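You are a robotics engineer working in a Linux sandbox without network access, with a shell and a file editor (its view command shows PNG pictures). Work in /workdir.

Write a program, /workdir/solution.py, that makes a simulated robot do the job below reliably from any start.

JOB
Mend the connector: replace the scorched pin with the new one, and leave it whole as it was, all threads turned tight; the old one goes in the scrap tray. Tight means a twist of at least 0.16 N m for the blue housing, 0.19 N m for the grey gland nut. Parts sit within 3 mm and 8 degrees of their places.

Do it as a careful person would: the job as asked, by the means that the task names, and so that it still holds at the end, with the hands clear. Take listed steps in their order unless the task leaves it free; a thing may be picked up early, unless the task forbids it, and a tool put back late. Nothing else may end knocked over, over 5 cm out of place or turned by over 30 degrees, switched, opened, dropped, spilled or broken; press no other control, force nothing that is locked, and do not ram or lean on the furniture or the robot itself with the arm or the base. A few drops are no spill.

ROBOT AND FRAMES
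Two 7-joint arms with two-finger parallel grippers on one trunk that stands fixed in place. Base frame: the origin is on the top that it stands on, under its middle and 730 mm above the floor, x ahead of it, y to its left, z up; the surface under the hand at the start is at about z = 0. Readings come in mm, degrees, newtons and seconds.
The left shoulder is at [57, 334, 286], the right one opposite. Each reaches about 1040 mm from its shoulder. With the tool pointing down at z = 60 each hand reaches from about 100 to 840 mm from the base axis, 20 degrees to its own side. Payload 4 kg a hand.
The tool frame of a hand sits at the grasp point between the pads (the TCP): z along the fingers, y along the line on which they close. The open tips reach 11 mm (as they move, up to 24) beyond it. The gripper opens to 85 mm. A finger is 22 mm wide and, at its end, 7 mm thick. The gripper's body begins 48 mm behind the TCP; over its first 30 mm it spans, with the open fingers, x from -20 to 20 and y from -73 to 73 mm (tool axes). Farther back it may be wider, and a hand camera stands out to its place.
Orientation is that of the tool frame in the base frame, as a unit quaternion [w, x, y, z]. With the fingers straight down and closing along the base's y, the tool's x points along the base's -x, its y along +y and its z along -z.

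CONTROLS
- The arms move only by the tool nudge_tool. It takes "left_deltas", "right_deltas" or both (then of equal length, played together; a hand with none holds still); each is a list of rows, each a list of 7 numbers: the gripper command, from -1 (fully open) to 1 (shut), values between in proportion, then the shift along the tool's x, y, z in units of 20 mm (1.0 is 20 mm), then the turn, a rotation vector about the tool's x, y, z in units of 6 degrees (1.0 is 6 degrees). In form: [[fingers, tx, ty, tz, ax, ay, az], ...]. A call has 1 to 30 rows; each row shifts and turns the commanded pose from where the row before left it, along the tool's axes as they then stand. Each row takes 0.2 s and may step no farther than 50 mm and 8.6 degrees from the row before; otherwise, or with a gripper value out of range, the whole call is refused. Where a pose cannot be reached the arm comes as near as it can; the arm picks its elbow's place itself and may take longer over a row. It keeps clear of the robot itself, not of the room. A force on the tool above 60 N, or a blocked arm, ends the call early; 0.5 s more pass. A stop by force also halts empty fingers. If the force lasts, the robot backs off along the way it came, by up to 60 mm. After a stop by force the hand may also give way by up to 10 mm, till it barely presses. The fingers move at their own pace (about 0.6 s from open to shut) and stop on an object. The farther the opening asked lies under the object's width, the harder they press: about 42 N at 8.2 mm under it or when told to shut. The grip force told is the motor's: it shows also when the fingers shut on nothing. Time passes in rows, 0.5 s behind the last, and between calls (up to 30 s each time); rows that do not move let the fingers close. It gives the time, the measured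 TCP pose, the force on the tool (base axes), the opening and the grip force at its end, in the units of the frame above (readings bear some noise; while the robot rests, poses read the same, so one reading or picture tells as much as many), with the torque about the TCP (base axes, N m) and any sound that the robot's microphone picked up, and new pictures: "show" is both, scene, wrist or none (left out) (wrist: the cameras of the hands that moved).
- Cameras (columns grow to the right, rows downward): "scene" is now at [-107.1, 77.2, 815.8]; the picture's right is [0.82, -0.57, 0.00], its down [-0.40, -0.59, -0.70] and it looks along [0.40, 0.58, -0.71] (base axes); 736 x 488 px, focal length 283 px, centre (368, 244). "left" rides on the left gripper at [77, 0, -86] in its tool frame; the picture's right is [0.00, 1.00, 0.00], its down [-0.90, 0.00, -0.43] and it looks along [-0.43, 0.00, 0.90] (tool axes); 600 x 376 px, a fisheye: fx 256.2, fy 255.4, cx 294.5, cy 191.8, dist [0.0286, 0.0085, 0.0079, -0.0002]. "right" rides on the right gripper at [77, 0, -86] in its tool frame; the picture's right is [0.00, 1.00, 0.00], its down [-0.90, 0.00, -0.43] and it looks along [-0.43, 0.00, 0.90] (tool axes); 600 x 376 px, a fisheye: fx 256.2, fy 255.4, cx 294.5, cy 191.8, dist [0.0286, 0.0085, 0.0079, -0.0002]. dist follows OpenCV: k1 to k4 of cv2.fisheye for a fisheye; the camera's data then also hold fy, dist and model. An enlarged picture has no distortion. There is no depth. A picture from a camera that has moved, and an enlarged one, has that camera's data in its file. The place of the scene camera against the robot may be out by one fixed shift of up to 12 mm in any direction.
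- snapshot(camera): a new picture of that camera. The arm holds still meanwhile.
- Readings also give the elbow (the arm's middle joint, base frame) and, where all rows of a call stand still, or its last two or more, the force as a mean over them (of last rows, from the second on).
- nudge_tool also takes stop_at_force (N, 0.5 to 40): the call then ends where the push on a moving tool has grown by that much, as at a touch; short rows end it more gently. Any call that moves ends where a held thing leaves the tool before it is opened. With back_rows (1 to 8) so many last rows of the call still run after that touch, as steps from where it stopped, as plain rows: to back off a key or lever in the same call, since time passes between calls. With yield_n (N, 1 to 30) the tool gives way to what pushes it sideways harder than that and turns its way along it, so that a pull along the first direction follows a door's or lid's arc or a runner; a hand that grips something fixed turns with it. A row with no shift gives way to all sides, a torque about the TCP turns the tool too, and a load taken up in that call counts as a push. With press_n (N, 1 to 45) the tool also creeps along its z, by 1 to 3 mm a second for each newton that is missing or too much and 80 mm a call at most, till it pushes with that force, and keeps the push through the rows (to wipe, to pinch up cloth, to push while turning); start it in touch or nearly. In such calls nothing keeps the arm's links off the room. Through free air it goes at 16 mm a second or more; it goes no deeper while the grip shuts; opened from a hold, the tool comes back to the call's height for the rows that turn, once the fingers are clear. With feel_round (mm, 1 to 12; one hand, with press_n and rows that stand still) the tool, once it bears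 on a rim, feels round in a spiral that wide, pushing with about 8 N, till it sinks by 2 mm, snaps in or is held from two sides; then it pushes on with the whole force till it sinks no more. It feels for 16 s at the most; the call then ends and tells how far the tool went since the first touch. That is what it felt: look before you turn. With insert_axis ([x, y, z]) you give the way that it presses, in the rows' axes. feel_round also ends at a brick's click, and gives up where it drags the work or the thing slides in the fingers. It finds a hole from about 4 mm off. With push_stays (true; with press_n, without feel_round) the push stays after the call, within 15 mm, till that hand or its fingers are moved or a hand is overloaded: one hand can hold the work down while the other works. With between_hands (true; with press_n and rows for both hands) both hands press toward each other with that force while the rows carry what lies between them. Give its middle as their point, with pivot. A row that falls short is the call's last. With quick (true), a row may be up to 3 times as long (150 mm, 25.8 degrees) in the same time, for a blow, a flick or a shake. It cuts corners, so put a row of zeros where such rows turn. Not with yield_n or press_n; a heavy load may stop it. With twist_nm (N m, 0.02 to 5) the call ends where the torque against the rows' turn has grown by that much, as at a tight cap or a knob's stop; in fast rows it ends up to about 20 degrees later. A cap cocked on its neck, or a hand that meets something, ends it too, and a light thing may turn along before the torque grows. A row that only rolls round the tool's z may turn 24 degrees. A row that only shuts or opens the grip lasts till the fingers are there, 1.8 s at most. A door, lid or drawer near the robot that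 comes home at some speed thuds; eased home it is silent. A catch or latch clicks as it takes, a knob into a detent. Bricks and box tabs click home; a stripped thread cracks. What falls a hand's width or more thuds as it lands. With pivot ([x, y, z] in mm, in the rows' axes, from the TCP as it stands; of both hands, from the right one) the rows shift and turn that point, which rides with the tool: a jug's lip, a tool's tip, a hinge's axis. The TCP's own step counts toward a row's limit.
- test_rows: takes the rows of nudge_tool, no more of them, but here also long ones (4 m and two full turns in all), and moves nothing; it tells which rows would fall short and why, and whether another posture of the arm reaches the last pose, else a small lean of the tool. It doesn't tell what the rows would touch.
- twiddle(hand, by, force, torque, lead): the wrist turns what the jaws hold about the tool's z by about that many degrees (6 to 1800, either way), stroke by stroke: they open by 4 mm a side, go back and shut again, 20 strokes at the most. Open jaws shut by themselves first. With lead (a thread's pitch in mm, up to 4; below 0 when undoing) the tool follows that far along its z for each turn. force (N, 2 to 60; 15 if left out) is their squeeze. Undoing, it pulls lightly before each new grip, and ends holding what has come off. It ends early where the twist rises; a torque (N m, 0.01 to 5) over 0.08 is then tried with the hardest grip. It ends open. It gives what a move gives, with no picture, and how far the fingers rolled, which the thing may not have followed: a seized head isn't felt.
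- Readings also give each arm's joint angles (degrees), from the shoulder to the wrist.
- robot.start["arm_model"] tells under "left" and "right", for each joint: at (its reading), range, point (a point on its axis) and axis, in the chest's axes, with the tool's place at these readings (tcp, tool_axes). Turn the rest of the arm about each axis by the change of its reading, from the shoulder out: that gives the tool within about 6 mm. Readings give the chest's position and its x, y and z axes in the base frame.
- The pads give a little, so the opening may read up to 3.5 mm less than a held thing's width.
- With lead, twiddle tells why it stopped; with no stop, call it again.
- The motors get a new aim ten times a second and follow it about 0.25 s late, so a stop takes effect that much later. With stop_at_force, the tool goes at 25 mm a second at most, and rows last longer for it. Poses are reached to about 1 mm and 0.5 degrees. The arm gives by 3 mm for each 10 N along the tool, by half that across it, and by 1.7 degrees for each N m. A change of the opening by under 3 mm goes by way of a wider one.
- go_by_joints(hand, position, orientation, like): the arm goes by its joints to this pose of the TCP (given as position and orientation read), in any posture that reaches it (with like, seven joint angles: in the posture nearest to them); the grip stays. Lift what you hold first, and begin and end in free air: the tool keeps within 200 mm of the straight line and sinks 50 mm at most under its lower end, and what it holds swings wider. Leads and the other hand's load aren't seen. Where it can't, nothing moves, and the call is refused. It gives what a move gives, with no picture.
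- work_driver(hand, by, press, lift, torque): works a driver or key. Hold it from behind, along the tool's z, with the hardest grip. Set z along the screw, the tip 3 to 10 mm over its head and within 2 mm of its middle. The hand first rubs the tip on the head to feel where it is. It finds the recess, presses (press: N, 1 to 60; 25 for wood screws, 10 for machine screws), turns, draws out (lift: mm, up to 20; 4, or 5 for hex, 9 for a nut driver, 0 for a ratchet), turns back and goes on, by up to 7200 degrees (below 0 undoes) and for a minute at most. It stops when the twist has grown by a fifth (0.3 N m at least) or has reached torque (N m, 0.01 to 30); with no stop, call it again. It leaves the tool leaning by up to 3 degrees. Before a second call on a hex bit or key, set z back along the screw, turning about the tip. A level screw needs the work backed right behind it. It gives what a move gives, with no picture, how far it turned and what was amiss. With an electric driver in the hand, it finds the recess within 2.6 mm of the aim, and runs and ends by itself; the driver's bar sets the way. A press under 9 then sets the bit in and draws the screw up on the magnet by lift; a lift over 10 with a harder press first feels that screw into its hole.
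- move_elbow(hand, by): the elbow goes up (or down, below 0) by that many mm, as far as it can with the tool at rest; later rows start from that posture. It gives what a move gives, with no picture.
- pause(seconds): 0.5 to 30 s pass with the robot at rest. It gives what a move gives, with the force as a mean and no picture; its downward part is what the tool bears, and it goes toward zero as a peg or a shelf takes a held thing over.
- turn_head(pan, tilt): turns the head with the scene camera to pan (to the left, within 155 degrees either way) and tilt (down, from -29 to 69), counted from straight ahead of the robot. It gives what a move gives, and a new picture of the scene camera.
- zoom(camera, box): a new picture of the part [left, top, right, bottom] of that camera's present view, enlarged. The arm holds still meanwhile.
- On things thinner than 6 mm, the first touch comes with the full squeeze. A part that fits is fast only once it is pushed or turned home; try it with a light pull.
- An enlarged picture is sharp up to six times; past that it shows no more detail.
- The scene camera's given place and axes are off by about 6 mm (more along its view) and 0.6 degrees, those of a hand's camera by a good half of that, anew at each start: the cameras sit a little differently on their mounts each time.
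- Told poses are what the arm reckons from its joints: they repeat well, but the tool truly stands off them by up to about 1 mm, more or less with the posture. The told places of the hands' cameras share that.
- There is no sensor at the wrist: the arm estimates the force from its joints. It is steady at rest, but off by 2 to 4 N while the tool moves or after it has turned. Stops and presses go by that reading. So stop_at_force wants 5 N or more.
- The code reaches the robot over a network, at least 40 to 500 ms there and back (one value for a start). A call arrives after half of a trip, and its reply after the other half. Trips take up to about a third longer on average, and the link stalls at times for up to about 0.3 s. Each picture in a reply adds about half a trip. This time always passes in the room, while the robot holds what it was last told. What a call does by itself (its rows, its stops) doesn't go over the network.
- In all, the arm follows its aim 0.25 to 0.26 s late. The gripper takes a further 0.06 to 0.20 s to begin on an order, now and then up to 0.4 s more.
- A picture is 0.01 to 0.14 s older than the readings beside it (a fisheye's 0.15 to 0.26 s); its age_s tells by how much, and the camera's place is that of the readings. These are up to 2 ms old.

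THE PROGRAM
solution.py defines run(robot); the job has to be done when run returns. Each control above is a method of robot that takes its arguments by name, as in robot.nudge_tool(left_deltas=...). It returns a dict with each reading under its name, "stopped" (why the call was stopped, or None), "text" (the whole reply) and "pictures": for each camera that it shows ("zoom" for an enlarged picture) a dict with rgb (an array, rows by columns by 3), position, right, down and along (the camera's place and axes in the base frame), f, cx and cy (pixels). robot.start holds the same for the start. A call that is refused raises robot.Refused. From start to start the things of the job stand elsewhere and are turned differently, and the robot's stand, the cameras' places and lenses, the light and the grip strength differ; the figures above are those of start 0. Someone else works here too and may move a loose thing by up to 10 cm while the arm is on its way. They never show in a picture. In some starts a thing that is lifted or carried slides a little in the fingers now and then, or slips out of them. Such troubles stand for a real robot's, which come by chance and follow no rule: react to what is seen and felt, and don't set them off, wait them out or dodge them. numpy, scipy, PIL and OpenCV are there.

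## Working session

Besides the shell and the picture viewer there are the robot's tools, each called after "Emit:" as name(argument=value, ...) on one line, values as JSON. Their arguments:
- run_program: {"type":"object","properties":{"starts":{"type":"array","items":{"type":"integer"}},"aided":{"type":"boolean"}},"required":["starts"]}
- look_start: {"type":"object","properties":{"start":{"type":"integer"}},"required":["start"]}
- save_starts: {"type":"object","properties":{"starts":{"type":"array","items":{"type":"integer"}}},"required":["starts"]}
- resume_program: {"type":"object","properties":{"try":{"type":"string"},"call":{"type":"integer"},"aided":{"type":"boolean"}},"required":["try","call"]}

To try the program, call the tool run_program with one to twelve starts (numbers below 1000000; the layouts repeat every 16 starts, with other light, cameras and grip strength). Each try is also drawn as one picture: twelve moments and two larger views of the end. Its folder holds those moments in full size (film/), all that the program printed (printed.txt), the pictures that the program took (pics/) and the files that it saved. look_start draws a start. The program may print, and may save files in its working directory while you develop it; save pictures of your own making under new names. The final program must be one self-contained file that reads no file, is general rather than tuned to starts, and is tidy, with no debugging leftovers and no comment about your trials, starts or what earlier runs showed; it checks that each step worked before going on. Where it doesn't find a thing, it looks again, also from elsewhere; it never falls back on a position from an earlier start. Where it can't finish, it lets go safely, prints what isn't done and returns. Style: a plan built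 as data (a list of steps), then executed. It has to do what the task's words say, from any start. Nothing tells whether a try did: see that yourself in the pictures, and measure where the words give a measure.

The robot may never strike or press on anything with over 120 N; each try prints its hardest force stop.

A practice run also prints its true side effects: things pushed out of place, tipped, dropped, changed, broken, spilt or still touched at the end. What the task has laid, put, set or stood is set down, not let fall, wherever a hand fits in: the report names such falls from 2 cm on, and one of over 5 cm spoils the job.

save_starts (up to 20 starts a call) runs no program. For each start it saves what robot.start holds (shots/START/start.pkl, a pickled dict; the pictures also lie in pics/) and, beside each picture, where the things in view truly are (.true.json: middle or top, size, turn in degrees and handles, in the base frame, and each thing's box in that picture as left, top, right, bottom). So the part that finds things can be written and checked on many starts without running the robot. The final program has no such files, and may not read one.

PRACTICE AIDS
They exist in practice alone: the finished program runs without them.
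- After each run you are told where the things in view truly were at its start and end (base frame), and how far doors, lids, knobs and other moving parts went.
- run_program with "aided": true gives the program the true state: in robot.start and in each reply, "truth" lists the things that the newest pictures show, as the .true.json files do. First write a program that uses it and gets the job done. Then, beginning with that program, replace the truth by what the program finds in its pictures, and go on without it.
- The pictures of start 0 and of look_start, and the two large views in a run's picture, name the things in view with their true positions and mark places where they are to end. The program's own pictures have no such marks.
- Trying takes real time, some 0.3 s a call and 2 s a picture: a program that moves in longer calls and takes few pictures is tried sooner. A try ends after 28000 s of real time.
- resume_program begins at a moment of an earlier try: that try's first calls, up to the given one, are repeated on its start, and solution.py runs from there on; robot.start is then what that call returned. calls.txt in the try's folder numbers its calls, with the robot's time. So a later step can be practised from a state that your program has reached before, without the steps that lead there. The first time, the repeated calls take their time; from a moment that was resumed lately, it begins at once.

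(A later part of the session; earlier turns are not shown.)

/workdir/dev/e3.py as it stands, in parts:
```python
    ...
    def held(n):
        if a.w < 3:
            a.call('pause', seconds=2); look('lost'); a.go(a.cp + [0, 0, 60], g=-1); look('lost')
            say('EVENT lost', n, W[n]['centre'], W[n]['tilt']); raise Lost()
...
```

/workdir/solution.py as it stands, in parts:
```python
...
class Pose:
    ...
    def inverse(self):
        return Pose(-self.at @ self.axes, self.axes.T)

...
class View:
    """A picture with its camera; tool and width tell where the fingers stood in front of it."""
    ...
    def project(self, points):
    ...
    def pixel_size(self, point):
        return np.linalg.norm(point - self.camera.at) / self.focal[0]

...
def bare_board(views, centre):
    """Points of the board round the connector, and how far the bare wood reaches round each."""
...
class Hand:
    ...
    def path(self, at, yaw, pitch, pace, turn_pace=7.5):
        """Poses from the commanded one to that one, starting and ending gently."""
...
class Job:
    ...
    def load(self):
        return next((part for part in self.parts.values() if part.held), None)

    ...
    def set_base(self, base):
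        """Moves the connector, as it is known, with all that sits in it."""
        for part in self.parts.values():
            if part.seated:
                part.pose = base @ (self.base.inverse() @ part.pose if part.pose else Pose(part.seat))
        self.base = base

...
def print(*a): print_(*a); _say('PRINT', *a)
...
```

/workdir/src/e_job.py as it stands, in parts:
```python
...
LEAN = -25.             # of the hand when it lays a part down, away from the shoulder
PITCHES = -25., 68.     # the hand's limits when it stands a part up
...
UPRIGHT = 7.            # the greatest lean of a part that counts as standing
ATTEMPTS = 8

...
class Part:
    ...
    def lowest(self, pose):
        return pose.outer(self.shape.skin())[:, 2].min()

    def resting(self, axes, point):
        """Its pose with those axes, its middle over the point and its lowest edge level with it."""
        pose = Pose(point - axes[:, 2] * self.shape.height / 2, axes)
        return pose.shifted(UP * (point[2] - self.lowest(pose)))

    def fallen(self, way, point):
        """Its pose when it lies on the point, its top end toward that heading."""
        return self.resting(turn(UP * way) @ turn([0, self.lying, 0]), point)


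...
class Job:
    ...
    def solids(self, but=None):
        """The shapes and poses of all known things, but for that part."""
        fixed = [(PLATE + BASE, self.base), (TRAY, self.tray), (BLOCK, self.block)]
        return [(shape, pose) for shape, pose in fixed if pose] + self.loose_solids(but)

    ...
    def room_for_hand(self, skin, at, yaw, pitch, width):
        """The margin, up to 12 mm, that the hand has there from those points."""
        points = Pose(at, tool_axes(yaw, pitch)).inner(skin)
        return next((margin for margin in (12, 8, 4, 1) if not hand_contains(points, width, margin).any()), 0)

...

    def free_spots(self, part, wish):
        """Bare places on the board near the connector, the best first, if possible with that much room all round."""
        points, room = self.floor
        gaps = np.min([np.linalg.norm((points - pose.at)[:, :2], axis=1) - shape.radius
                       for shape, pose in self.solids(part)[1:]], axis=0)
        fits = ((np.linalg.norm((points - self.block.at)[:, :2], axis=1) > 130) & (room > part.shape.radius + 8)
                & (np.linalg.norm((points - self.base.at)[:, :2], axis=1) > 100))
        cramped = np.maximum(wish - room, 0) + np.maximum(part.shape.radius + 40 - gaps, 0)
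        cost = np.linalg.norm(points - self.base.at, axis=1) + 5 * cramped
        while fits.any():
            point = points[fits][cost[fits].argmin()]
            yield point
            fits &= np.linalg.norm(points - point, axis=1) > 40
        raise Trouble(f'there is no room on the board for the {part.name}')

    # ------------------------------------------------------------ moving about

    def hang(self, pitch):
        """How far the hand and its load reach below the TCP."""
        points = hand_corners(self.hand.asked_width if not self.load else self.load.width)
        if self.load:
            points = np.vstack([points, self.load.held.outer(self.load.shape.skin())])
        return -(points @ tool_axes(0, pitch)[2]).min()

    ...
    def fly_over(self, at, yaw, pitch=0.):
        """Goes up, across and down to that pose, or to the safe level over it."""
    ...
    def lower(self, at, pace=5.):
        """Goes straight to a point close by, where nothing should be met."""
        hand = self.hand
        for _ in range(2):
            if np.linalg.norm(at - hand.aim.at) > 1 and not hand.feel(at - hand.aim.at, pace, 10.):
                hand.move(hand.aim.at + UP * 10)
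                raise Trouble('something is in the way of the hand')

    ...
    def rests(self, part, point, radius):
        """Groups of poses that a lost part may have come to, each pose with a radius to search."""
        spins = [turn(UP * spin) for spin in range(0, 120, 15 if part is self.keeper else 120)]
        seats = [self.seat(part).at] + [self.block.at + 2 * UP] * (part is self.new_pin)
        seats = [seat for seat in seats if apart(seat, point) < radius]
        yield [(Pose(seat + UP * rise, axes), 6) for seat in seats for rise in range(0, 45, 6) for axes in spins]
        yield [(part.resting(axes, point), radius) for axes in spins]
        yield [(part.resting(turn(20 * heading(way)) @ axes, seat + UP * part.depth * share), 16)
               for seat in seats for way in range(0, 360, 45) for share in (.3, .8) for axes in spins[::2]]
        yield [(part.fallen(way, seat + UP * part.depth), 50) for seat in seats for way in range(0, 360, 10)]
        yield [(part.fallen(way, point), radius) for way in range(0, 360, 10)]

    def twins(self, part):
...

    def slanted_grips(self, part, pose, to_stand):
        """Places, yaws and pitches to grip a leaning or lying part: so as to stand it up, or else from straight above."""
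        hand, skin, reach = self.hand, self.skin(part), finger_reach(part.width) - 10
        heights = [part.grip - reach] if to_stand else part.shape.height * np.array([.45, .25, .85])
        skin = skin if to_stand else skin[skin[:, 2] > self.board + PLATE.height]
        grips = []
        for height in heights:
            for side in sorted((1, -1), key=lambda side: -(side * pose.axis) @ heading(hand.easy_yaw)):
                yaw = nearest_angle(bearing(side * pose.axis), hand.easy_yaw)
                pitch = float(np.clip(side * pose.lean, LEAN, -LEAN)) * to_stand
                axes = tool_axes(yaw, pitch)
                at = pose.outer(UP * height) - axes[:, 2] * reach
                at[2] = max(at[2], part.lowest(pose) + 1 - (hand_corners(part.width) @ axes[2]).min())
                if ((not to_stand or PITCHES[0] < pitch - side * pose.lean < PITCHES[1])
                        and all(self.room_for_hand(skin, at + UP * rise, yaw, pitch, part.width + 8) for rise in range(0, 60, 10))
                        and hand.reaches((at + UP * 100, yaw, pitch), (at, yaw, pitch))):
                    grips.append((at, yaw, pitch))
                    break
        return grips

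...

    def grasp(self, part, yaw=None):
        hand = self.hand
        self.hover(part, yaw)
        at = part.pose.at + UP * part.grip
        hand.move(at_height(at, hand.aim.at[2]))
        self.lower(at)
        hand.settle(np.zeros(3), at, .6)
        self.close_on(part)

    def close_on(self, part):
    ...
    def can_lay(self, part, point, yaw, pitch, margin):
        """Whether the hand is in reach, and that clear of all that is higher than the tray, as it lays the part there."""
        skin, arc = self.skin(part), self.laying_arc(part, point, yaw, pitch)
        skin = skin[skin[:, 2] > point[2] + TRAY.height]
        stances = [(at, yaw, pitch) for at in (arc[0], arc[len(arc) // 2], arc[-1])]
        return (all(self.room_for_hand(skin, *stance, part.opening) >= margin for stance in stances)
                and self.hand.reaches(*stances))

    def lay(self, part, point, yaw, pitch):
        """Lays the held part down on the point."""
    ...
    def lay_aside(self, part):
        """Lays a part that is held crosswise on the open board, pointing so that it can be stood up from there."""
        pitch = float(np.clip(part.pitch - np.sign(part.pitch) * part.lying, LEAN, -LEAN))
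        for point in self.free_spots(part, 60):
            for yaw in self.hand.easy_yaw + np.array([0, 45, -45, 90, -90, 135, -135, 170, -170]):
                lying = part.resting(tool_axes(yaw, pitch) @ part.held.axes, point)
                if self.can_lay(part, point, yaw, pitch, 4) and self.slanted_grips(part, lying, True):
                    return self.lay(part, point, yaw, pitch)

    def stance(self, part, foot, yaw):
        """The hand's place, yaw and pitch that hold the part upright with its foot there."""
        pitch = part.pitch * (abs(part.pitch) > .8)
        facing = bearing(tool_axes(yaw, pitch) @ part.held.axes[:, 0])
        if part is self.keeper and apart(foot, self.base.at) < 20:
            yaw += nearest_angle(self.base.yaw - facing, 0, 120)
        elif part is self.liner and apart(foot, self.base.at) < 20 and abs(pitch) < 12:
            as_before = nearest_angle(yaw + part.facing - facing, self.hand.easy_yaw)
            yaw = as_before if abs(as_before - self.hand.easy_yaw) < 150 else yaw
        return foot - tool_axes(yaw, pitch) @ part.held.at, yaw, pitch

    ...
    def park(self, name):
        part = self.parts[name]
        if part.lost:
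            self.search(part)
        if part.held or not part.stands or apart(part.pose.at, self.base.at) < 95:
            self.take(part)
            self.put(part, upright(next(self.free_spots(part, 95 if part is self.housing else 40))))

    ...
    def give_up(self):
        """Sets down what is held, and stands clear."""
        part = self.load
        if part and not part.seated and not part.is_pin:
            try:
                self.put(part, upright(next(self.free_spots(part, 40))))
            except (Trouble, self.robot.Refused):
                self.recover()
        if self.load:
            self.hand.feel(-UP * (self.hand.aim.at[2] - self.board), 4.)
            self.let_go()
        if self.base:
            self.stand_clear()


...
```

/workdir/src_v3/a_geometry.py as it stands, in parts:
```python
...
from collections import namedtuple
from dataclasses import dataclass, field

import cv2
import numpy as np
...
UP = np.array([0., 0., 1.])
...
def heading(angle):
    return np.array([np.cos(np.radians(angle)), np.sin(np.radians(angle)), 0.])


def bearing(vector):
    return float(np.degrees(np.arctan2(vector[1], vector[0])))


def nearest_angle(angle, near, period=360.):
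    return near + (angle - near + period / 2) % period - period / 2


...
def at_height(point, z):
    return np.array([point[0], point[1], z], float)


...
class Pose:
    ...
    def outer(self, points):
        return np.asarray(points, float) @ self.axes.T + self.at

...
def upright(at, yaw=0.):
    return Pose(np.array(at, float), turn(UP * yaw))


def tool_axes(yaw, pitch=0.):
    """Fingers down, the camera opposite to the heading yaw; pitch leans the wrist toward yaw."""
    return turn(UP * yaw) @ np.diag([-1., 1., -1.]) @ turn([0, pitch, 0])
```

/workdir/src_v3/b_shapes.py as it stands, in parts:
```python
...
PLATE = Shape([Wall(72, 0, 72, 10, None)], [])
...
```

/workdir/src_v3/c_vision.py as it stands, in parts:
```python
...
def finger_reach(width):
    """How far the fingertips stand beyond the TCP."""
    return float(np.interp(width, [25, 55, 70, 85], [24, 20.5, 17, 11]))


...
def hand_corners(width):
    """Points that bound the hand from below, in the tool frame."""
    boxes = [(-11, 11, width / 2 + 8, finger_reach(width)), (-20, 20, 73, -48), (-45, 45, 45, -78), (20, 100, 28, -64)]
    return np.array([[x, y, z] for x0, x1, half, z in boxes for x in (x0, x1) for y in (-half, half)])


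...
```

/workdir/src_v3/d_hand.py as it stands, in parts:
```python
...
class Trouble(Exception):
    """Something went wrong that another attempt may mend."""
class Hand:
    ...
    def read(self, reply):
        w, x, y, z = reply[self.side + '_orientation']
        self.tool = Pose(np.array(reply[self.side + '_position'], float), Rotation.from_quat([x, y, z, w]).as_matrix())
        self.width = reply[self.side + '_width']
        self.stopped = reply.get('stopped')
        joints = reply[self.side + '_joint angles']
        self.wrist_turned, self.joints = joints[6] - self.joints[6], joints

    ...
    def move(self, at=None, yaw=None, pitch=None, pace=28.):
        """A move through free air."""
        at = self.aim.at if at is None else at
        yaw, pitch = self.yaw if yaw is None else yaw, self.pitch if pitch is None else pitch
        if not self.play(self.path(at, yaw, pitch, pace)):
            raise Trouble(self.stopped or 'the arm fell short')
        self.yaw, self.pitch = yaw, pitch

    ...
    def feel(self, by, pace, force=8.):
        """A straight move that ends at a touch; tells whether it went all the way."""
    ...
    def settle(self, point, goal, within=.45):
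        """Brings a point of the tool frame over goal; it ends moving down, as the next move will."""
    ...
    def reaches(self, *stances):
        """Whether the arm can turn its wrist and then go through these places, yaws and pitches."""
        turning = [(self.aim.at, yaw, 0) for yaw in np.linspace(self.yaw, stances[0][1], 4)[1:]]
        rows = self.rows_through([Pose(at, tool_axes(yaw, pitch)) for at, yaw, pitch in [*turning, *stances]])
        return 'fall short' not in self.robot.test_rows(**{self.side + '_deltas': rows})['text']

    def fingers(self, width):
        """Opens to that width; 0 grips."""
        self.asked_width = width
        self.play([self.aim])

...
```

```bash
cd /workdir && sed -n 199,400p runs/031_start10/log.txt | grep -A14 "SUSPECTS BRASS_PIN 36" | grep -v "look<sight" | cut -c1-220 | head -70; ls runs/031_start10/pics | wc -l; grep -n "look<sight" runs/031_start10/log.txt | head -3; ls runs/031_start10/*.pkl | head
```

```text
   SUSPECTS BRASS_PIN 36 [413.0, 385.0, 60.0] L86 w-120 | [413.0, 414.0, 60.0] L86 w-20 | [413.0, 372.0, 60.0] L86 w80 | [413.0, 367.0, 60.0] L86 w130 | [411.0, 367.0, 60.0] L86 w-100 3s
      fit NEW_PIN x2 q=0.37 at=[428.4, 410.8, 56.0] yaw=-120.5 lean=85.7 hand=[54.0, 55.4, 168.5]
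      fit NEW_PIN x2 q=0.30 at=[385.2, 426.2, 55.9] yaw=-21.0 lean=85.6 hand=[30.9, 15.8, 168.6]
      fit NEW_PIN x2 q=0.34 at=[409.7, 340.3, 57.8] yaw=81.9 lean=87.3 hand=[-5.5, 97.5, 166.8]
      fit NEW_PIN x2 q=0.32 at=[433.6, 342.9, 58.4] yaw=131.3 lean=85.3 hand=[14.5, 110.8, 166.3]
      fit NEW_PIN x2 q=0.28 at=[417.6, 397.2, 57.9] yaw=-101.5 lean=86.6 hand=[37.1, 58.8, 166.6]
   SUSPECTS BRASS_PIN 36 [419.0, 377.0, 16.0] L86 w-110 | [403.0, 537.0, 16.0] L86 w-160 | [399.0, 555.0, 16.0] L86 w10 | [394.0, 537.0, 16.0] L86 w-10 | [377.0, 544.0, 16.0] L86 w-40 13s
      fit NEW_PIN x2 q=0.44 at=[429.9, 408.4, 13.1] yaw=-109.5 lean=85.9 hand=[53.8, 58.1, 211.4]
      fit NEW_PIN x2 q=0.25 at=[432.8, 550.4, 14.9] yaw=-159.1 lean=86.2 hand=[147.1, -48.9, 209.4]
      fit NEW_PIN x2 q=0.00 at=[368.2, 549.4, 13.4] yaw=10.0 lean=86.0 hand=[96.9, -89.6, 210.8]
      fit NEW_PIN x2 q=0.00 at=[363.8, 542.5, 13.4] yaw=-10.0 lean=86.0 hand=[89.1, -87.1, 210.8]
      fit NEW_PIN x2 q=0.00 at=[353.0, 563.6, 13.4] yaw=-40.0 lean=86.0 hand=[94.3, -110.3, 210.8]
#160 move<fly_over<overview<search<install t=290 p=[352.0, 419.5, 224.6] yaw=-20 pit=-0.4 f=[-1.0, -0.0, 2.0] w=85.1 j=[-2, 5, 16, -139] 
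   SUSPECTS BRASS_PIN 8 [348.0, 428.0, 44.0] L0 w0 0s
--
   SUSPECTS BRASS_PIN 36 [389.0, 383.0, 60.0] L86 w-110 | [409.0, 403.0, 60.0] L86 w170 | [393.0, 365.0, 60.0] L86 w130 | [391.0, 367.0, 60.0] L86 w90 | [396.0, 396.0, 60.0] L86 w-100 2s
      fit NEW_PIN x2 q=0.39 at=[399.5, 410.6, 56.7] yaw=-110.4 lean=85.4 hand=[-46.9, 8.3, 168.2]
      fit NEW_PIN x2 q=0.33 at=[438.9, 398.6, 57.5] yaw=171.1 lean=86.3 hand=[-87.9, 10.8, 167.5]
      fit NEW_PIN x2 q=0.39 at=[414.0, 341.6, 59.2] yaw=131.4 lean=87.2 hand=[-84.4, -51.3, 165.9]
      fit NEW_PIN x2 q=0.34 at=[391.6, 336.7, 56.8] yaw=90.2 lean=86.7 hand=[-65.1, -63.6, 168.1]
      fit NEW_PIN x2 q=0.31 at=[400.1, 426.2, 57.4] yaw=-99.1 lean=85.7 hand=[-42.0, 23.2, 167.4]
   SUSPECTS BRASS_PIN 36 [419.0, 344.0, 16.0] L86 w130 | [412.0, 542.0, 16.0] L86 w170 | [421.0, 539.0, 16.0] L86 w-170 | [407.0, 335.0, 16.0] L86 w130 | [417.0, 324.0, 16.0] L86 w-40 11s
      fit NEW_PIN x2 q=0.46 at=[440.0, 321.2, 12.8] yaw=132.4 lean=86.1 hand=[-115.7, -61.3, 212.5]
      fit NEW_PIN x2 q=0.00 at=[442.7, 536.2, 13.4] yaw=170.0 lean=86.0 hand=[-43.4, 141.1, 211.3]
      fit NEW_PIN x2 q=0.02 at=[451.5, 544.7, 13.4] yaw=-170.1 lean=86.0 hand=[-48.7, 152.2, 211.3]
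      fit NEW_PIN x2 q=0.26 at=[426.4, 310.2, 14.4] yaw=128.6 lean=85.7 hand=[-106.8, -76.3, 210.8]
      fit NEW_PIN x2 q=0.23 at=[394.3, 345.2, 14.7] yaw=-41.8 lean=85.5 hand=[-64.5, -54.7, 210.2]
#178 move<fly_over<overview<search<install t=316 p=[351.8, 419.4, 224.8] yaw=-233 pit=0.3 f=[1.0, 1.0, -0.0] w=85.1 j=[-16, 5, 1, 71] 
#179 move<fly_over<overview<search<install t=318 p=[351.9, 419.1, 224.6] yaw=-260 pit=0.2 f=[0.0, 0.0, 1.0] w=85.1 j=[-18, 5, -1, 97] 
   SUSPECTS BRASS_PIN 16 [397.0, 566.0, 64.0] L0 w0 | [397.0, 566.0, 76.0] L0 w0 | [397.0, 555.0, 88.0] L0 w0 | [356.0, 419.0, 44.0] L0 w0 0s
--
   SUSPECTS BRASS_PIN 36 [185.0, 573.0, 16.0] L86 w-70 | [332.0, 202.0, 16.0] L86 w120 | [332.0, 204.0, 16.0] L86 w-50 | [432.0, 573.0, 16.0] L86 w-120 | [181.0, 557.0, 16.0] L86 w-50 24s
      fit NEW_PIN x2 q=0.00 at=[174.9, 601.8, 13.4] yaw=-70.0 lean=86.0 hand=[-209.8, 144.3, 210.1]
      fit NEW_PIN x2 q=0.00 at=[347.7, 174.9, 13.4] yaw=120.0 lean=86.0 hand=[240.1, 45.5, 211.8]
      fit NEW_PIN x2 q=0.00 at=[312.4, 227.6, 13.4] yaw=-50.0 lean=86.0 hand=[182.2, 71.5, 211.5]
      fit NEW_PIN x2 q=0.22 at=[445.9, 599.3, 11.2] yaw=-119.5 lean=85.6 hand=[-161.9, -122.4, 213.7]
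      fit NEW_PIN x2 q=0.00 at=[161.2, 580.6, 13.4] yaw=-50.0 lean=86.0 hand=[-191.2, 161.3, 210.1]
#202 move<fly_over<overview<search<install t=359 p=[451.1, 613.6, 224.7] yaw=-181 pit=0.1 f=[1.0, -1.0, 2.0] w=85.1 j=[-26, 27, 14, 43] 
#203 look<search<install zoom 
   LOCATE NEW_PIN q=0.18 mid=[442.1, 585.7, 108.3] lean=86 way=-113
#204 move<fly_over<overview<search<install t=362 p=[352.1, 418.6, 225.2] yaw=-200 pit=0.3 f=[1.0, -0.0, 1.0] w=85.1 j=[-12, 5, 5, 38] 
--
   SUSPECTS BRASS_PIN 36 [254.0, 637.0, 16.0] L86 w-70 | [343.0, 200.0, 16.0] L86 w130 | [412.0, 557.0, 16.0] L86 w-130 | [334.0, 208.0, 16.0] L86 w-40 | [154.0, 322.0, 16.0] L86 w70 19s
      fit NEW_PIN x2 q=0.00 at=[243.9, 666.0, 13.4] yaw=-70.0 lean=86.0 hand=[-187.1, -193.3, 211.3]
      fit NEW_PIN x2 q=0.39 at=[365.0, 177.2, 11.3] yaw=132.8 lean=84.8 hand=[94.7, 224.0, 213.2]
      fit NEW_PIN x2 q=0.02 at=[431.5, 580.6, 13.0] yaw=-129.7 lean=85.9 hand=[18.4, -177.6, 212.8]
      fit NEW_PIN x2 q=0.31 at=[310.4, 228.0, 14.8] yaw=-39.5 lean=85.6 hand=[25.9, 195.1, 209.5]
      fit NEW_PIN x2 q=0.03 at=[143.9, 292.5, 13.2] yaw=70.1 lean=86.0 hand=[-152.6, 191.8, 210.0]
#229 move<fly_over<overview<search<install t=397 p=[412.2, 359.4, 225.5] yaw=90 pit=0.2 f=[-1.0, -0.0, 1.0] w=84.8 j=[-10, 11, -6, 93] 
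#230 look<search<install zoom 
   LOCATE NEW_PIN q=0.30 mid=[412.1, 359.0, 27.5] lean=3 way=112
PRINT put in the new pin: the new pin is not to be seen
932
204:#139 look<sight<search<install zoom 
206:#140 look<sight<search<install zoom 
208:#141 look<sight<search<install zoom 
runs/031_start10/sus149.pkl
runs/031_start10/sus154.pkl
runs/031_start10/sus167.pkl
runs/031_start10/sus172.pkl
runs/031_start10/sus196.pkl
runs/031_start10/sus223.pkl
runs/031_start10/sus243.pkl
runs/031_start10/sus248.pkl
runs/031_start10/sus261.pkl
runs/031_start10/sus266.pkl
```

```bash
cd /workdir && python3 - <<'E'
import pickle, cv2, numpy as np
import solution as S
ims=[]
for n in (154,172,196,223):
    d=pickle.load(open(f'runs/031_start10/sus{n}.pkl','rb'))
    pic,ta,tx,w,ca,cx=d[0][0]
    v=S.View(pic); v.camera=S.Pose(ca,cx)
    u=v.project(np.array([418,375,5.]))
    print(pic['rgb'].shape,u)
    h=int(70/v.pixel_size(np.array([418,375,5.])))
    im=cv2.getRectSubPix(np.ascontiguousarray(pic['rgb']),(2*h,2*h),(float(u[0]),float(u[1])))
    ims.append(cv2.resize(im,(400,400),interpolation=cv2.INTER_CUBIC))
cv2.imwrite('tmp/v.png',np.hstack(ims)[...,::-1])
E
rm -f log.txt
```

```text
(600, 600, 3) [410.54296685 295.73941736]
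(600, 600, 3) [282.08107391 413.782521  ]
(600, 600, 3) [249.65179315 205.14943542]
(600, 600, 3) [328.65737617 181.76447676]
```

View /workdir/tmp/v.png

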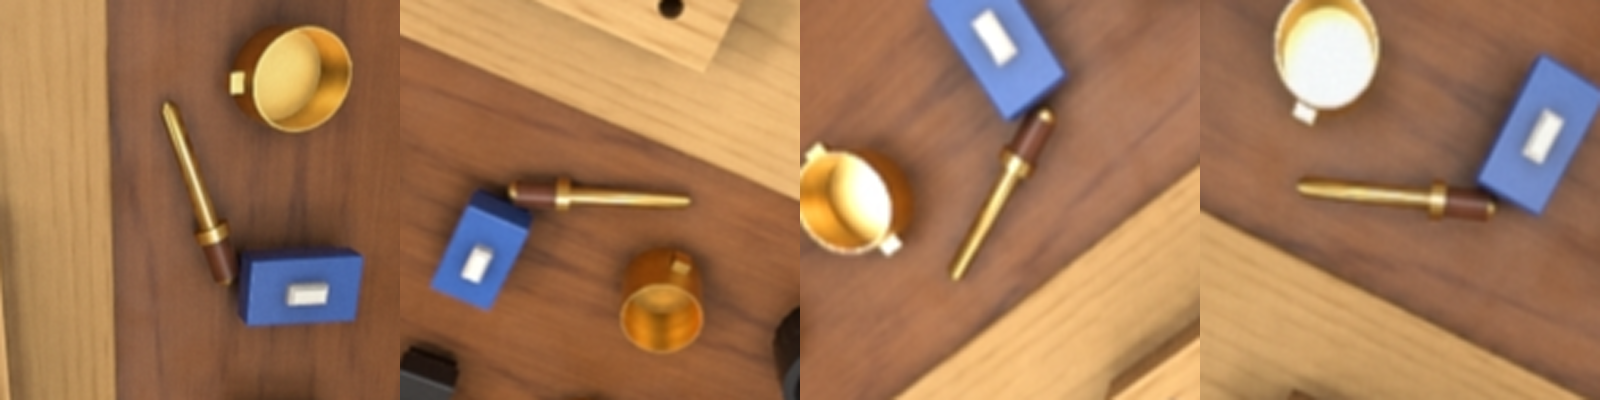

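```bash
cd /workdir && python3 - <<'E'
p='src/e_job.py'; s=open(p).read()
def rep(old,new):
    global s
    assert s.count(old)==1,(s.count(old),old)
    s=s.replace(old,new)

rep('''        yield [(part.fallen(way, point), radius) for way in range(0, 360, 10)]
''','''        for floor in (point, at_height(point, 0)):
            yield [(part.fallen(way, floor), radius) for way in range(0, 360, 10)]
''')

old=s[s.index("    def slanted_grips(self, part, pose, to_stand):"):s.index("    def grasp(self, part, yaw=None):")]
new='''    def fallen_grips(self, part, pose, to_stand, margin=1):
        """Ways to grip a leaning or lying part: at a slant, so as to stand it up, or else from straight above."""
        hand, skin, reach = self.hand, self.skin(part), finger_reach(part.width) - 10
        heights, opening = [part.grip - reach], part.opening
        if not to_stand:
            heights, opening = part.shape.height * np.array([.45, .25, .85]), min(opening, 2 * part.width)
            skin = skin[skin[:, 2] > self.board + PLATE.height]
        grips = []
        for height in heights:
            for side in sorted((1, -1), key=lambda side: -(side * pose.axis) @ heading(hand.easy_yaw)):
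                yaw = nearest_angle(bearing(side * pose.axis), hand.easy_yaw)
                pitch = float(np.clip(side * pose.lean, LEAN, -LEAN)) * to_stand
                axes = tool_axes(yaw, pitch)
                at = pose.outer(UP * height) - axes[:, 2] * reach
                at[2] = max(at[2], part.lowest(pose) + 1 - (hand_corners(part.width) @ axes[2]).min())
                room = min(self.room_for_hand(skin, at + UP * rise, yaw, pitch, opening) for rise in range(0, 60, 10))
                can_stand = PITCHES[0] < pitch - side * pose.lean < PITCHES[1]
                if (room >= margin and (can_stand or not to_stand)
                        and hand.reaches((at + UP * 100, yaw, pitch), (at, yaw, pitch))):
                    grips.append((at, yaw, pitch, opening))
                    break
        return grips

    def grasp_fallen(self, part):
        """Grips a part that is not upright, in another way after each miss."""
        hand = self.hand
        grips = self.fallen_grips(part, part.pose, True) + self.fallen_grips(part, part.pose, False)
        part.lost = True
        if not grips:
            raise Trouble(f'the {part.name} lies where the hand cannot get at it')
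        at, yaw, pitch, opening = grips[part.misses % len(grips)]
        part.misses += 1
        hand.fingers(opening)
        self.fly_over(at + UP * 40, yaw, pitch)
        self.lower(at + UP * 8)
        hand.settle(np.zeros(3), at, .8)
        if not hand.feel(-UP * (13 if part.is_pin and part.pose.lean > 60 else 8), 2., 7.):
            hand.move(hand.tool.at + UP * .5)
        self.close_on(part)

'''
rep(old,new)

old=s[s.index("    def free_spots(self, part, wish):"):s.index("    # ------------------------------------------------------------ moving about")]
new='''    def free_spots(self, part, wish):
        """Bare places on the board near the connector, the best first, if possible with that much room all round."""
        points, room = self.floor
        gaps = np.min([np.linalg.norm((points - pose.at)[:, :2], axis=1) - shape.radius
                       for shape, pose in self.solids(part)[1:]], axis=0)
        fits = ((np.linalg.norm((points - self.block.at)[:, :2], axis=1) > 130) & (room > part.shape.radius + 8)
                & (np.linalg.norm((points - self.base.at)[:, :2], axis=1) > 100))
        if not fits.any():
            raise Trouble(f'there is no room on the board for the {part.name}')
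        cramped = np.maximum(wish - room, 0) + np.maximum(part.shape.radius + 40 - gaps, 0)
        cost, spots = np.linalg.norm(points - self.base.at, axis=1) + 5 * cramped, []
        while fits.any():
            spots.append(points[fits][cost[fits].argmin()])
            fits &= np.linalg.norm(points - spots[-1], axis=1) > 25
        return spots

'''
rep(old,new)
rep("upright(next(self.free_spots(part, 95 if part is self.housing else 40)))","upright(self.free_spots(part, 95 if part is self.housing else 40)[0])")
rep("upright(next(self.free_spots(part, 40)))","upright(self.free_spots(part, 40)[0])")

old=s[s.index("        for point in self.free_spots(part, 60):"):s.index("    def stance(self, part, foot, yaw):")]
new='''        spots = [point for point in self.free_spots(part, 60) if self.floor_room(point) > 40]
        for margin, point, turned in product((12, 4), spots, (0, 45, -45, 90, -90, 135, -135, 170, -170)):
            yaw = self.hand.easy_yaw + turned
            lying = part.resting(tool_axes(yaw, pitch) @ part.held.axes, point)
            if self.fallen_grips(part, lying, True, margin) and self.can_lay(part, point, yaw, pitch, margin):
                return self.lay(part, point, yaw, pitch)
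        raise Trouble(f'there is no way to lay the {part.name} down')

'''
new=new.replace("        spots = [point for point in self.free_spots(part, 60) if self.floor_room(point) > 40]\n","        spots = self.free_spots(part, 60)[:15]\n")
rep(old,new)
rep("ATTEMPTS = 8","ATTEMPTS = 10")
open(p,'w').write(s)
p='src/a_geometry.py'; s=open(p).read()
rep("from dataclasses import dataclass, field\n","from dataclasses import dataclass, field\nfrom itertools import product\n")
open(p,'w').write(s)
E
grep -n "slanted_grips" src/*.py; ./build.sh dev/wrap.py dev/faults.py; ls runs/031_start9/pics | head -30
```

```text
1591 solution.py
000_left.json
000_left.png
000_right.json
000_right.png
000_scene.json
000_scene.png
005_left.json
005_left.png
007_zoom.json
007_zoom.png
008_left.json
008_left.png
011_zoom.json
011_zoom.png
012_left.json
012_left.png
014_zoom.json
014_zoom.png
017_zoom.json
017_zoom.png
019_zoom.json
019_zoom.png
020_left.json
020_left.png
023_zoom.json
023_zoom.png
024_left.json
024_left.png
027_zoom.json
027_zoom.png
```

```bash
cd /workdir && cat > tmp/mock_lay.py <<'E'
import json, numpy as np, cv2, time, sys
sys.path.insert(0,'/workdir')
import solution as S
from PIL import Image
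d='runs/031_start9/pics/'
def pic(n):
    j=json.load(open(d+n+'.json')); j['rgb']=np.array(Image.open(d+n+'.png').convert('RGB')); return j
views=[S.View(pic(n)) for n in ('008_left','012_left','020_left','024_left')]
job=S.Job(None)
job.set_base(S.upright([399,548,10],45))
job.floor=S.bare_board(views,job.base.at)
job.tray=S.upright([259,457,10],0); job.block=S.upright([354,424,10])
for p,at in ((job.keeper,[405,660,10]),(job.liner,[513,574,10]),(job.housing,[494,661,10])): p.pose=S.upright(at); p.seated=False
job.old_pin.pose=job.old_pin.fallen(0,np.array([260,457,14.])); job.old_pin.seated=False
class H:
    easy_yaw=-137; asked_width=0; tool=S.Pose(np.array([306.1,568.6,47.4]),S.tool_axes(-89)); pitch=0
    def reaches(s,*a): return True
job.hand=H(); pin=job.new_pin
pose=pin.fallen(-89,np.array([305,564,23.])); pin.pose=pose; pin.held=H.tool.inverse()@pose
print(pin.pitch)
spots=job.free_spots(pin,60); print(len(spots))
pitch = float(np.clip(pin.pitch - np.sign(pin.pitch) * pin.lying, S.LEAN, -S.LEAN))
t=time.time()
im=np.zeros((600,600,3),np.uint8)
def px(p): return int(p[0]-100),int(850-p[1])
for p,r in zip(*job.floor): cv2.circle(im,px(p),2,(60,60,int(60+r)),-1)
for p in job.skin(): cv2.circle(im,px(p),1,(255,255,255),-1)
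for i,point in enumerate(spots[:30]):
    ok=[]
    for turned in (0,45,-45,90,-90,135,-135,170,-170):
        yaw=H.easy_yaw+turned; lying=pin.resting(S.tool_axes(yaw,pitch)@pin.held.axes,point)
        for m in (12,4):
            g=job.fallen_grips(pin,lying,True,m)
            if g and job.can_lay(pin,point,yaw,pitch,m): ok.append((turned,m,round(g[0][1]-H.easy_yaw))); break
    print(i,point.round(),ok); cv2.putText(im,str(i),px(point),0,.4,(0,255,0))
print(time.time()-t)
cv2.imwrite('tmp/v.png',im)
E
python3 tmp/mock_lay.py; rm -f log.txt
```

```text
-86.0
54
0 [561. 632.  10.] []
1 [537. 620.  10.] []
2 [513. 731.  10.] []
3 [504. 614.  10.] []
4 [447. 665.  10.] []
5 [300. 566.  10.] [(0, 4, -180), (45, 4, -135), (-90, 12, 90), (-135, 4, 45)]
6 [585. 641.  10.] [(90, 4, -90), (170, 12, -10)]
7 [477. 611.  10.] []
8 [495. 713.  10.] []
9 [447. 638.  10.] []
10 [492. 509.  10.] [(45, 4, -135), (90, 4, -90)]
11 [570. 608.  10.] [(45, 4, -135), (135, 4, -45)]
12 [531. 647.  10.] []
13 [465. 683.  10.] []
14 [516. 758.  10.] [(-45, 4, 135), (-90, 4, 90), (135, 4, -45), (170, 12, -10)]
15 [486. 737.  10.] [(-170, 4, 10)]
16 [447. 701.  10.] []
17 [606. 656.  10.] [(45, 12, -135), (90, 12, -90), (-135, 12, 45), (170, 12, -10), (-170, 12, 10)]
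18 [474. 638.  10.] []
19 [519. 704.  10.] []
20 [537. 740.  10.] []
21 [468. 716.  10.] []
22 [288. 542.  10.] [(-90, 12, 90), (-135, 12, 45)]
23 [522. 596.  10.] []
24 [567. 659.  10.] []
25 [354. 638.  10.] [(0, 4, -180), (-45, 4, 135), (-135, 4, 45)]
26 [543. 713.  10.] []
27 [522. 677.  10.] []
28 [504. 641.  10.] []
29 [594. 617.  10.] [(0, 4, -180), (45, 12, -135), (-135, 4, 45), (170, 12, -10), (-170, 12, 10)]
2.8271608352661133
```

View /workdir/tmp/v.png

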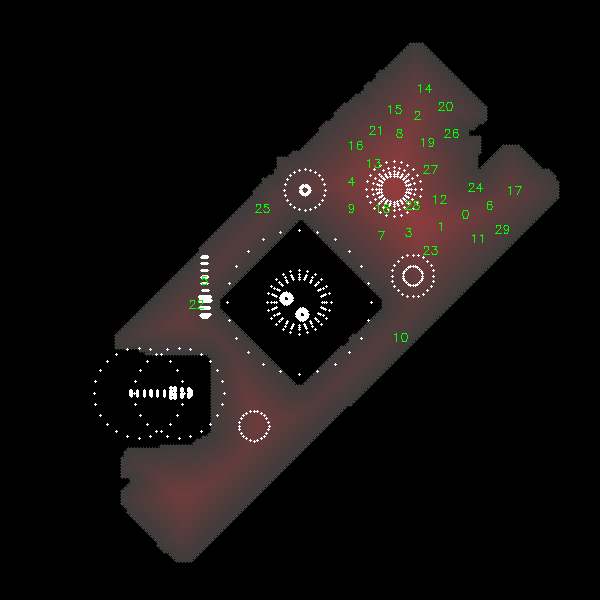

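```bash
cd /workdir && python3 - <<'E'
p='src/e_job.py'; s=open(p).read()
def rep(old,new):
    global s
    assert s.count(old)==1,(s.count(old),old)
    s=s.replace(old,new)
rep('''        fits = ((np.linalg.norm((points - self.block.at)[:, :2], axis=1) > 130) & (room > part.shape.radius + 8)
                & (np.linalg.norm((points - self.base.at)[:, :2], axis=1) > 100))
''','''        fits = ((np.minimum(room, gaps) > max(part.shape.radius + 8, 28))
                & (np.linalg.norm((points - self.block.at)[:, :2], axis=1) > 130)
                & (np.linalg.norm((points - self.base.at)[:, :2], axis=1) > 100))
''')
rep("        spots = self.free_spots(part, 60)[:15]\n        for margin, point, turned in product((12, 4), spots, (0, 45, -45, 90, -90, 135, -135, 170, -170)):",
    "        turns = 0, 45, -45, 90, -90, 135, -135, 170, -170\n        for margin, point, turned in product((12, 4), self.free_spots(part, 60), turns):")
open(p,'w').write(s)
E
./build.sh dev/wrap.py dev/faults.py; python3 tmp/mock_lay.py; rm -f log.txt
```

```text
1592 solution.py
-86.0
16
0 [561. 632.  10.] []
1 [537. 620.  10.] []
2 [513. 731.  10.] []
3 [585. 641.  10.] [(90, 4, -90), (170, 12, -10)]
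4 [291. 551.  10.] [(45, 4, -135), (-90, 12, 90), (-135, 12, 45)]
5 [489. 722.  10.] []
6 [570. 608.  10.] [(45, 4, -135), (135, 4, -45)]
7 [447. 692.  10.] []
8 [516. 758.  10.] [(-45, 4, 135), (-90, 4, 90), (135, 4, -45), (170, 12, -10)]
9 [606. 656.  10.] [(45, 12, -135), (90, 12, -90), (-135, 12, 45), (170, 12, -10), (-170, 12, 10)]
10 [537. 740.  10.] []
11 [465. 713.  10.] []
12 [525. 707.  10.] []
13 [552. 656.  10.] []
14 [492. 749.  10.] [(-90, 12, 90), (170, 4, -10), (-170, 4, 10)]
15 [546. 692.  10.] []
1.9370620250701904
```

Emit:
run_program(starts=[9,10,11,12], aided=true)

```text
start 9: the program ran to its end; ended at 722 s after 415 calls; force stops 0; side effects: none; picture: runs/032_start9/film.png
truly, at the start (base frame, mm): new pin middle [354.0, 424.0, 43.0], turned -135.0 degrees; black cord clamp middle [400.0, 548.0, 119.0], turned -135.0 degrees; blue shroud middle [399.0, 548.0, 49.0], turned -135.0 degrees; blue housing middle [400.0, 548.0, 105.0], turned -135.0 degrees; grey gland nut middle [400.0, 548.0, 143.0], turned -135.0 degrees; scrap top [259.0, 457.0, 14.0], turned 0.0 degrees; switch bar leaflet middle [513.0, -103.0, 133.0], turned -135.0 degrees; grey back box middle [346.0, 64.0, 13.0], turned -135.0 degrees; frame rest middle [410.0, 0.0, 5.0], turned -135.0 degrees; black grid middle [488.0, 78.0, 15.0], turned -135.0 degrees; white face plate middle [332.0, -78.0, 15.0], turned -135.0 degrees; cream dimmer knob middle [247.0, -71.0, 8.0], turned -135.0 degrees; red switch module middle [481.0, 184.0, 13.0], turned -135.0 degrees; steel holder middle [400.0, 548.0, 28.0], turned -135.0 degrees; red rocker middle [209.0, -32.0, 6.0], turned -135.0 degrees; black skirt ring middle [509.0, 431.0, 14.0],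 turned -135.0 degrees
truly, at the end (base frame, mm): new pin middle [403.0, 559.0, 63.0], turned -152.0 degrees; blue pin middle [387.0, 544.0, 63.0], turned -136.0 degrees; green pin middle [408.0, 537.0, 63.0], turned -137.0 degrees; black cord clamp middle [399.0, 547.0, 119.0], turned -137.0 degrees; blue shroud middle [399.0, 547.0, 49.0], turned -137.0 degrees; blue housing middle [399.0, 547.0, 105.0], turned 155.0 degrees; grey gland nut middle [399.0, 547.0, 143.0], turned 155.0 degrees; scorched pin middle [257.0, 457.0, 19.0], turned 110.0 degrees; scrap top [258.0, 456.0, 14.0], turned 0.0 degrees; steel holder middle [399.0, 547.0, 28.0], turned -137.0 degrees; repair work board middle [399.0, 547.0, 20.0], turned -135.0 degrees; switch bar leaflet middle [513.0, -103.0, 133.0], turned -135.0 degrees; grey back box middle [346.0, 64.0, 13.0], turned -135.0 degrees; frame rest middle [410.0, 0.0, 5.0], turned -135.0 degrees; black skirt ring middle [509.0, 431.0, 14.0], turned -135.0 degrees; black grid middle [488.0, 78.0, 15.0], turned -135.0 degrees
FAULT slip ('new pin', False) 67
put in the new pin: the new pin slipped out of the fingers
put in the new pin: the new pin had to be laid down for a better grip
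put in the new pin: stopped in row 1 (left hand): the held thing left the tool; the commanded pose is now the measured one
  the new pin slipped out of the fingers
The connector is mended and the scorched pin lies in the scrap tray.

start 10: the program ran to its end; ended at 494 s after 293 calls; force stops 0; side effects: none; picture: runs/032_start10/film.png
truly, at the start (base frame, mm): new pin middle [354.0, 424.0, 43.0], turned -135.0 degrees; black cord clamp middle [400.0, 548.0, 119.0], turned -135.0 degrees; blue shroud middle [399.0, 548.0, 49.0], turned -135.0 degrees; blue housing middle [400.0, 548.0, 105.0], turned -135.0 degrees; grey gland nut middle [400.0, 548.0, 143.0], turned -135.0 degrees; scrap top [251.0, 470.0, 14.0], turned -135.0 degrees; switch bar leaflet middle [513.0, -103.0, 133.0], turned -135.0 degrees; grey back box middle [346.0, 64.0, 13.0], turned -135.0 degrees; frame rest middle [410.0, 0.0, 5.0], turned -135.0 degrees; white face plate middle [332.0, -78.0, 15.0], turned -135.0 degrees; black grid middle [488.0, 78.0, 15.0], turned -135.0 degrees; cream dimmer knob middle [247.0, -71.0, 8.0], turned -135.0 degrees; black skirt ring middle [509.0, 431.0, 14.0], turned -135.0 degrees; steel holder middle [400.0, 548.0, 28.0], turned -135.0 degrees; brass lamp shell middle [460.0, 382.0, 13.0], turned -135.0 degrees; red rocker middle [209.0, -32.0, 6.0], turned -135.0 degrees
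truly, at the end (base frame, mm): new pin middle [296.0, 451.0, 15.0], turned -42.0 degrees; blue pin middle [387.0, 544.0, 63.0], turned -135.0 degrees; green pin middle [408.0, 539.0, 63.0], turned -135.0 degrees; red pin keeper middle [401.0, 661.0, 24.0], turned -156.0 degrees; white liner middle [509.0, 580.0, 25.0], turned -120.0 degrees; black cord clamp middle [509.0, 580.0, 46.0], turned -120.0 degrees; blue shroud middle [399.0, 548.0, 49.0], turned -135.0 degrees; blue housing middle [487.0, 668.0, 49.0], turned 155.0 degrees; grey gland nut middle [487.0, 668.0, 87.0], turned 155.0 degrees; scorched pin middle [250.0, 474.0, 19.0], turned 149.0 degrees; scrap top [251.0, 470.0, 14.0], turned -135.0 degrees; scrap tray middle [251.0, 470.0, 21.0], turned -135.0 degrees; steel holder middle [400.0, 548.0, 28.0], turned -135.0 degrees; repair work board middle [399.0, 548.0, 20.0], turned -135.0 degrees; switch bar leaflet middle [513.0, -103.0, 133.0], turned -135.0 degrees; blue switch module middle [417.0, 332.0, 13.0], turned -135.0 degrees
FAULT slip ('new pin', False) 70
put in the new pin: the new pin slipped out of the fingers
put in the new pin: the new pin lies where the hand cannot get at it
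put in the new pin: the new pin lies where the hand cannot get at it
put in the new pin: the new pin lies where the hand cannot get at it
put in the new pin: the new pin lies where the hand cannot get at it
put in the new pin: the new pin lies where the hand cannot get at it
put in the new pin: the new pin lies where the hand cannot get at it
put in the new pin: the new pin lies where the hand cannot get at it
put in the new pin: the new pin lies where the hand cannot get at it
put in the new pin: the new pin lies where the hand cannot get at it
Not done: put in the new pin; put back the pin keeper; put back the liner with the cord clamp; put back the housing; screw the housing tight; screw the gland nut tight

start 11: the program ran to its end; ended at 476 s after 263 calls; force stops 0; side effects: none; picture: runs/032_start11/film.png
truly, at the start (base frame, mm): new pin middle [354.0, 424.0, 43.0], turned -135.0 degrees; black cord clamp middle [400.0, 548.0, 119.0], turned -135.0 degrees; blue shroud middle [399.0, 548.0, 49.0], turned -135.0 degrees; blue housing middle [400.0, 548.0, 105.0], turned -135.0 degrees; grey gland nut middle [400.0, 548.0, 143.0], turned -135.0 degrees; scrap top [251.0, 470.0, 14.0], turned -135.0 degrees; switch bar leaflet middle [513.0, -103.0, 133.0], turned -135.0 degrees; grey back box middle [346.0, 64.0, 13.0], turned -135.0 degrees; frame rest middle [410.0, 0.0, 5.0], turned -135.0 degrees; white face plate middle [332.0, -78.0, 15.0], turned -135.0 degrees; black grid middle [488.0, 78.0, 15.0], turned -135.0 degrees; steel holder middle [400.0, 548.0, 28.0], turned -135.0 degrees; repair work board middle [400.0, 548.0, 20.0], turned -135.0 degrees; cream dimmer knob middle [247.0, -71.0, 8.0], turned -135.0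 degrees; scrap tray middle [251.0, 470.0, 21.0], turned -135.0 degrees; red switch module middle [481.0, 184.0, 13.0], turned -135.0 degrees
truly, at the end (base frame, mm): new pin middle [403.0, 561.0, 63.0], turned -138.0 degrees; blue pin middle [386.0, 547.0, 63.0], turned -141.0 degrees; green pin middle [407.0, 539.0, 63.0], turned -140.0 degrees; red pin keeper middle [399.0, 549.0, 92.0], turned -142.0 degrees; black cord clamp middle [398.0, 550.0, 119.0], turned -140.0 degrees; blue shroud middle [399.0, 549.0, 49.0], turned -140.0 degrees; blue housing middle [399.0, 549.0, 105.0], turned 150.0 degrees; grey gland nut middle [399.0, 549.0, 143.0], turned 150.0 degrees; scorched pin middle [251.0, 473.0, 19.0], turned 152.0 degrees; scrap top [251.0, 470.0, 14.0], turned -135.0 degrees; steel holder middle [399.0, 549.0, 28.0], turned -140.0 degrees; switch bar leaflet middle [513.0, -103.0, 133.0], turned -135.0 degrees; grey back box middle [346.0, 64.0, 13.0], turned -135.0 degrees; repair work board middle [400.0, 548.0, 20.0], turned -135.0 degrees; frame rest middle [410.0, 0.0, 5.0], turned -135.0 degrees; white face plate middle [332.0, -78.0, 15.0], turned -135.0 degrees
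FAULT slip ('new pin', False) 52
put in the new pin: the new pin slipped out of the fingers
The connector is mended and the scorched pin lies in the scrap tray.

start 12: the program ran to its end; ended at 691 s after 390 calls; force stops 0; side effects: none; picture: runs/032_start12/film.png
truly, at the start (base frame, mm): new pin middle [354.0, 424.0, 43.0], turned -135.0 degrees; black cord clamp middle [400.0, 548.0, 119.0], turned -135.0 degrees; blue shroud middle [399.0, 548.0, 49.0], turned -135.0 degrees; blue housing middle [400.0, 548.0, 105.0], turned -135.0 degrees; grey gland nut middle [400.0, 548.0, 143.0], turned -135.0 degrees; scrap top [251.0, 470.0, 14.0], turned -135.0 degrees; switch bar leaflet middle [513.0, -103.0, 133.0], turned -135.0 degrees; grey back box middle [346.0, 64.0, 13.0], turned -135.0 degrees; frame rest middle [410.0, 0.0, 5.0], turned -135.0 degrees; white face plate middle [332.0, -78.0, 15.0], turned -135.0 degrees; black grid middle [488.0, 78.0, 15.0], turned -135.0 degrees; steel holder middle [400.0, 548.0, 28.0], turned -135.0 degrees; black skirt ring middle [509.0, 431.0, 14.0], turned -135.0 degrees; cream dimmer knob middle [247.0, -71.0, 8.0], turned -135.0 degrees; repair work board middle [400.0, 548.0, 20.0], turned -135.0 degrees; brass lamp shell middle [460.0, 382.0, 13.0], turned -135.0 degrees
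truly, at the end (base frame, mm): new pin middle [404.0, 559.0, 63.0], turned 145.0 degrees; blue pin middle [387.0, 545.0, 63.0], turned -141.0 degrees; green pin middle [409.0, 538.0, 63.0], turned -141.0 degrees; white liner middle [400.0, 546.0, 98.0], turned -140.0 degrees; black cord clamp middle [400.0, 547.0, 119.0], turned -140.0 degrees; blue shroud middle [399.0, 548.0, 49.0], turned -140.0 degrees; blue housing middle [400.0, 548.0, 105.0], turned 152.0 degrees; grey gland nut middle [400.0, 548.0, 143.0], turned 152.0 degrees; scorched pin middle [248.0, 473.0, 19.0], turned 146.0 degrees; scrap top [249.0, 470.0, 14.0], turned -134.0 degrees; steel holder middle [400.0, 548.0, 28.0], turned -140.0 degrees; repair work board middle [400.0, 548.0, 20.0], turned -135.0 degrees; black skirt ring middle [509.0, 431.0, 14.0], turned -135.0 degrees; scrap tray middle [249.0, 470.0, 21.0], turned -134.0 degrees; brass lamp shell middle [460.0, 382.0, 13.0], turned -135.0 degrees; switch bar leaflet middle [513.0, -103.0, 133.0], turned -135.0 degrees
FAULT slip ('new pin', False) 68
put in the new pin: the new pin slipped out of the fingers
put in the new pin: the new pin lies where the hand cannot get at it
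put in the new pin: the new pin lies where the hand cannot get at it
put in the new pin: the new pin had to be laid down for a better grip
put in the new pin: the arm fell short
The connector is mended and the scorched pin lies in the scrap tray.
```

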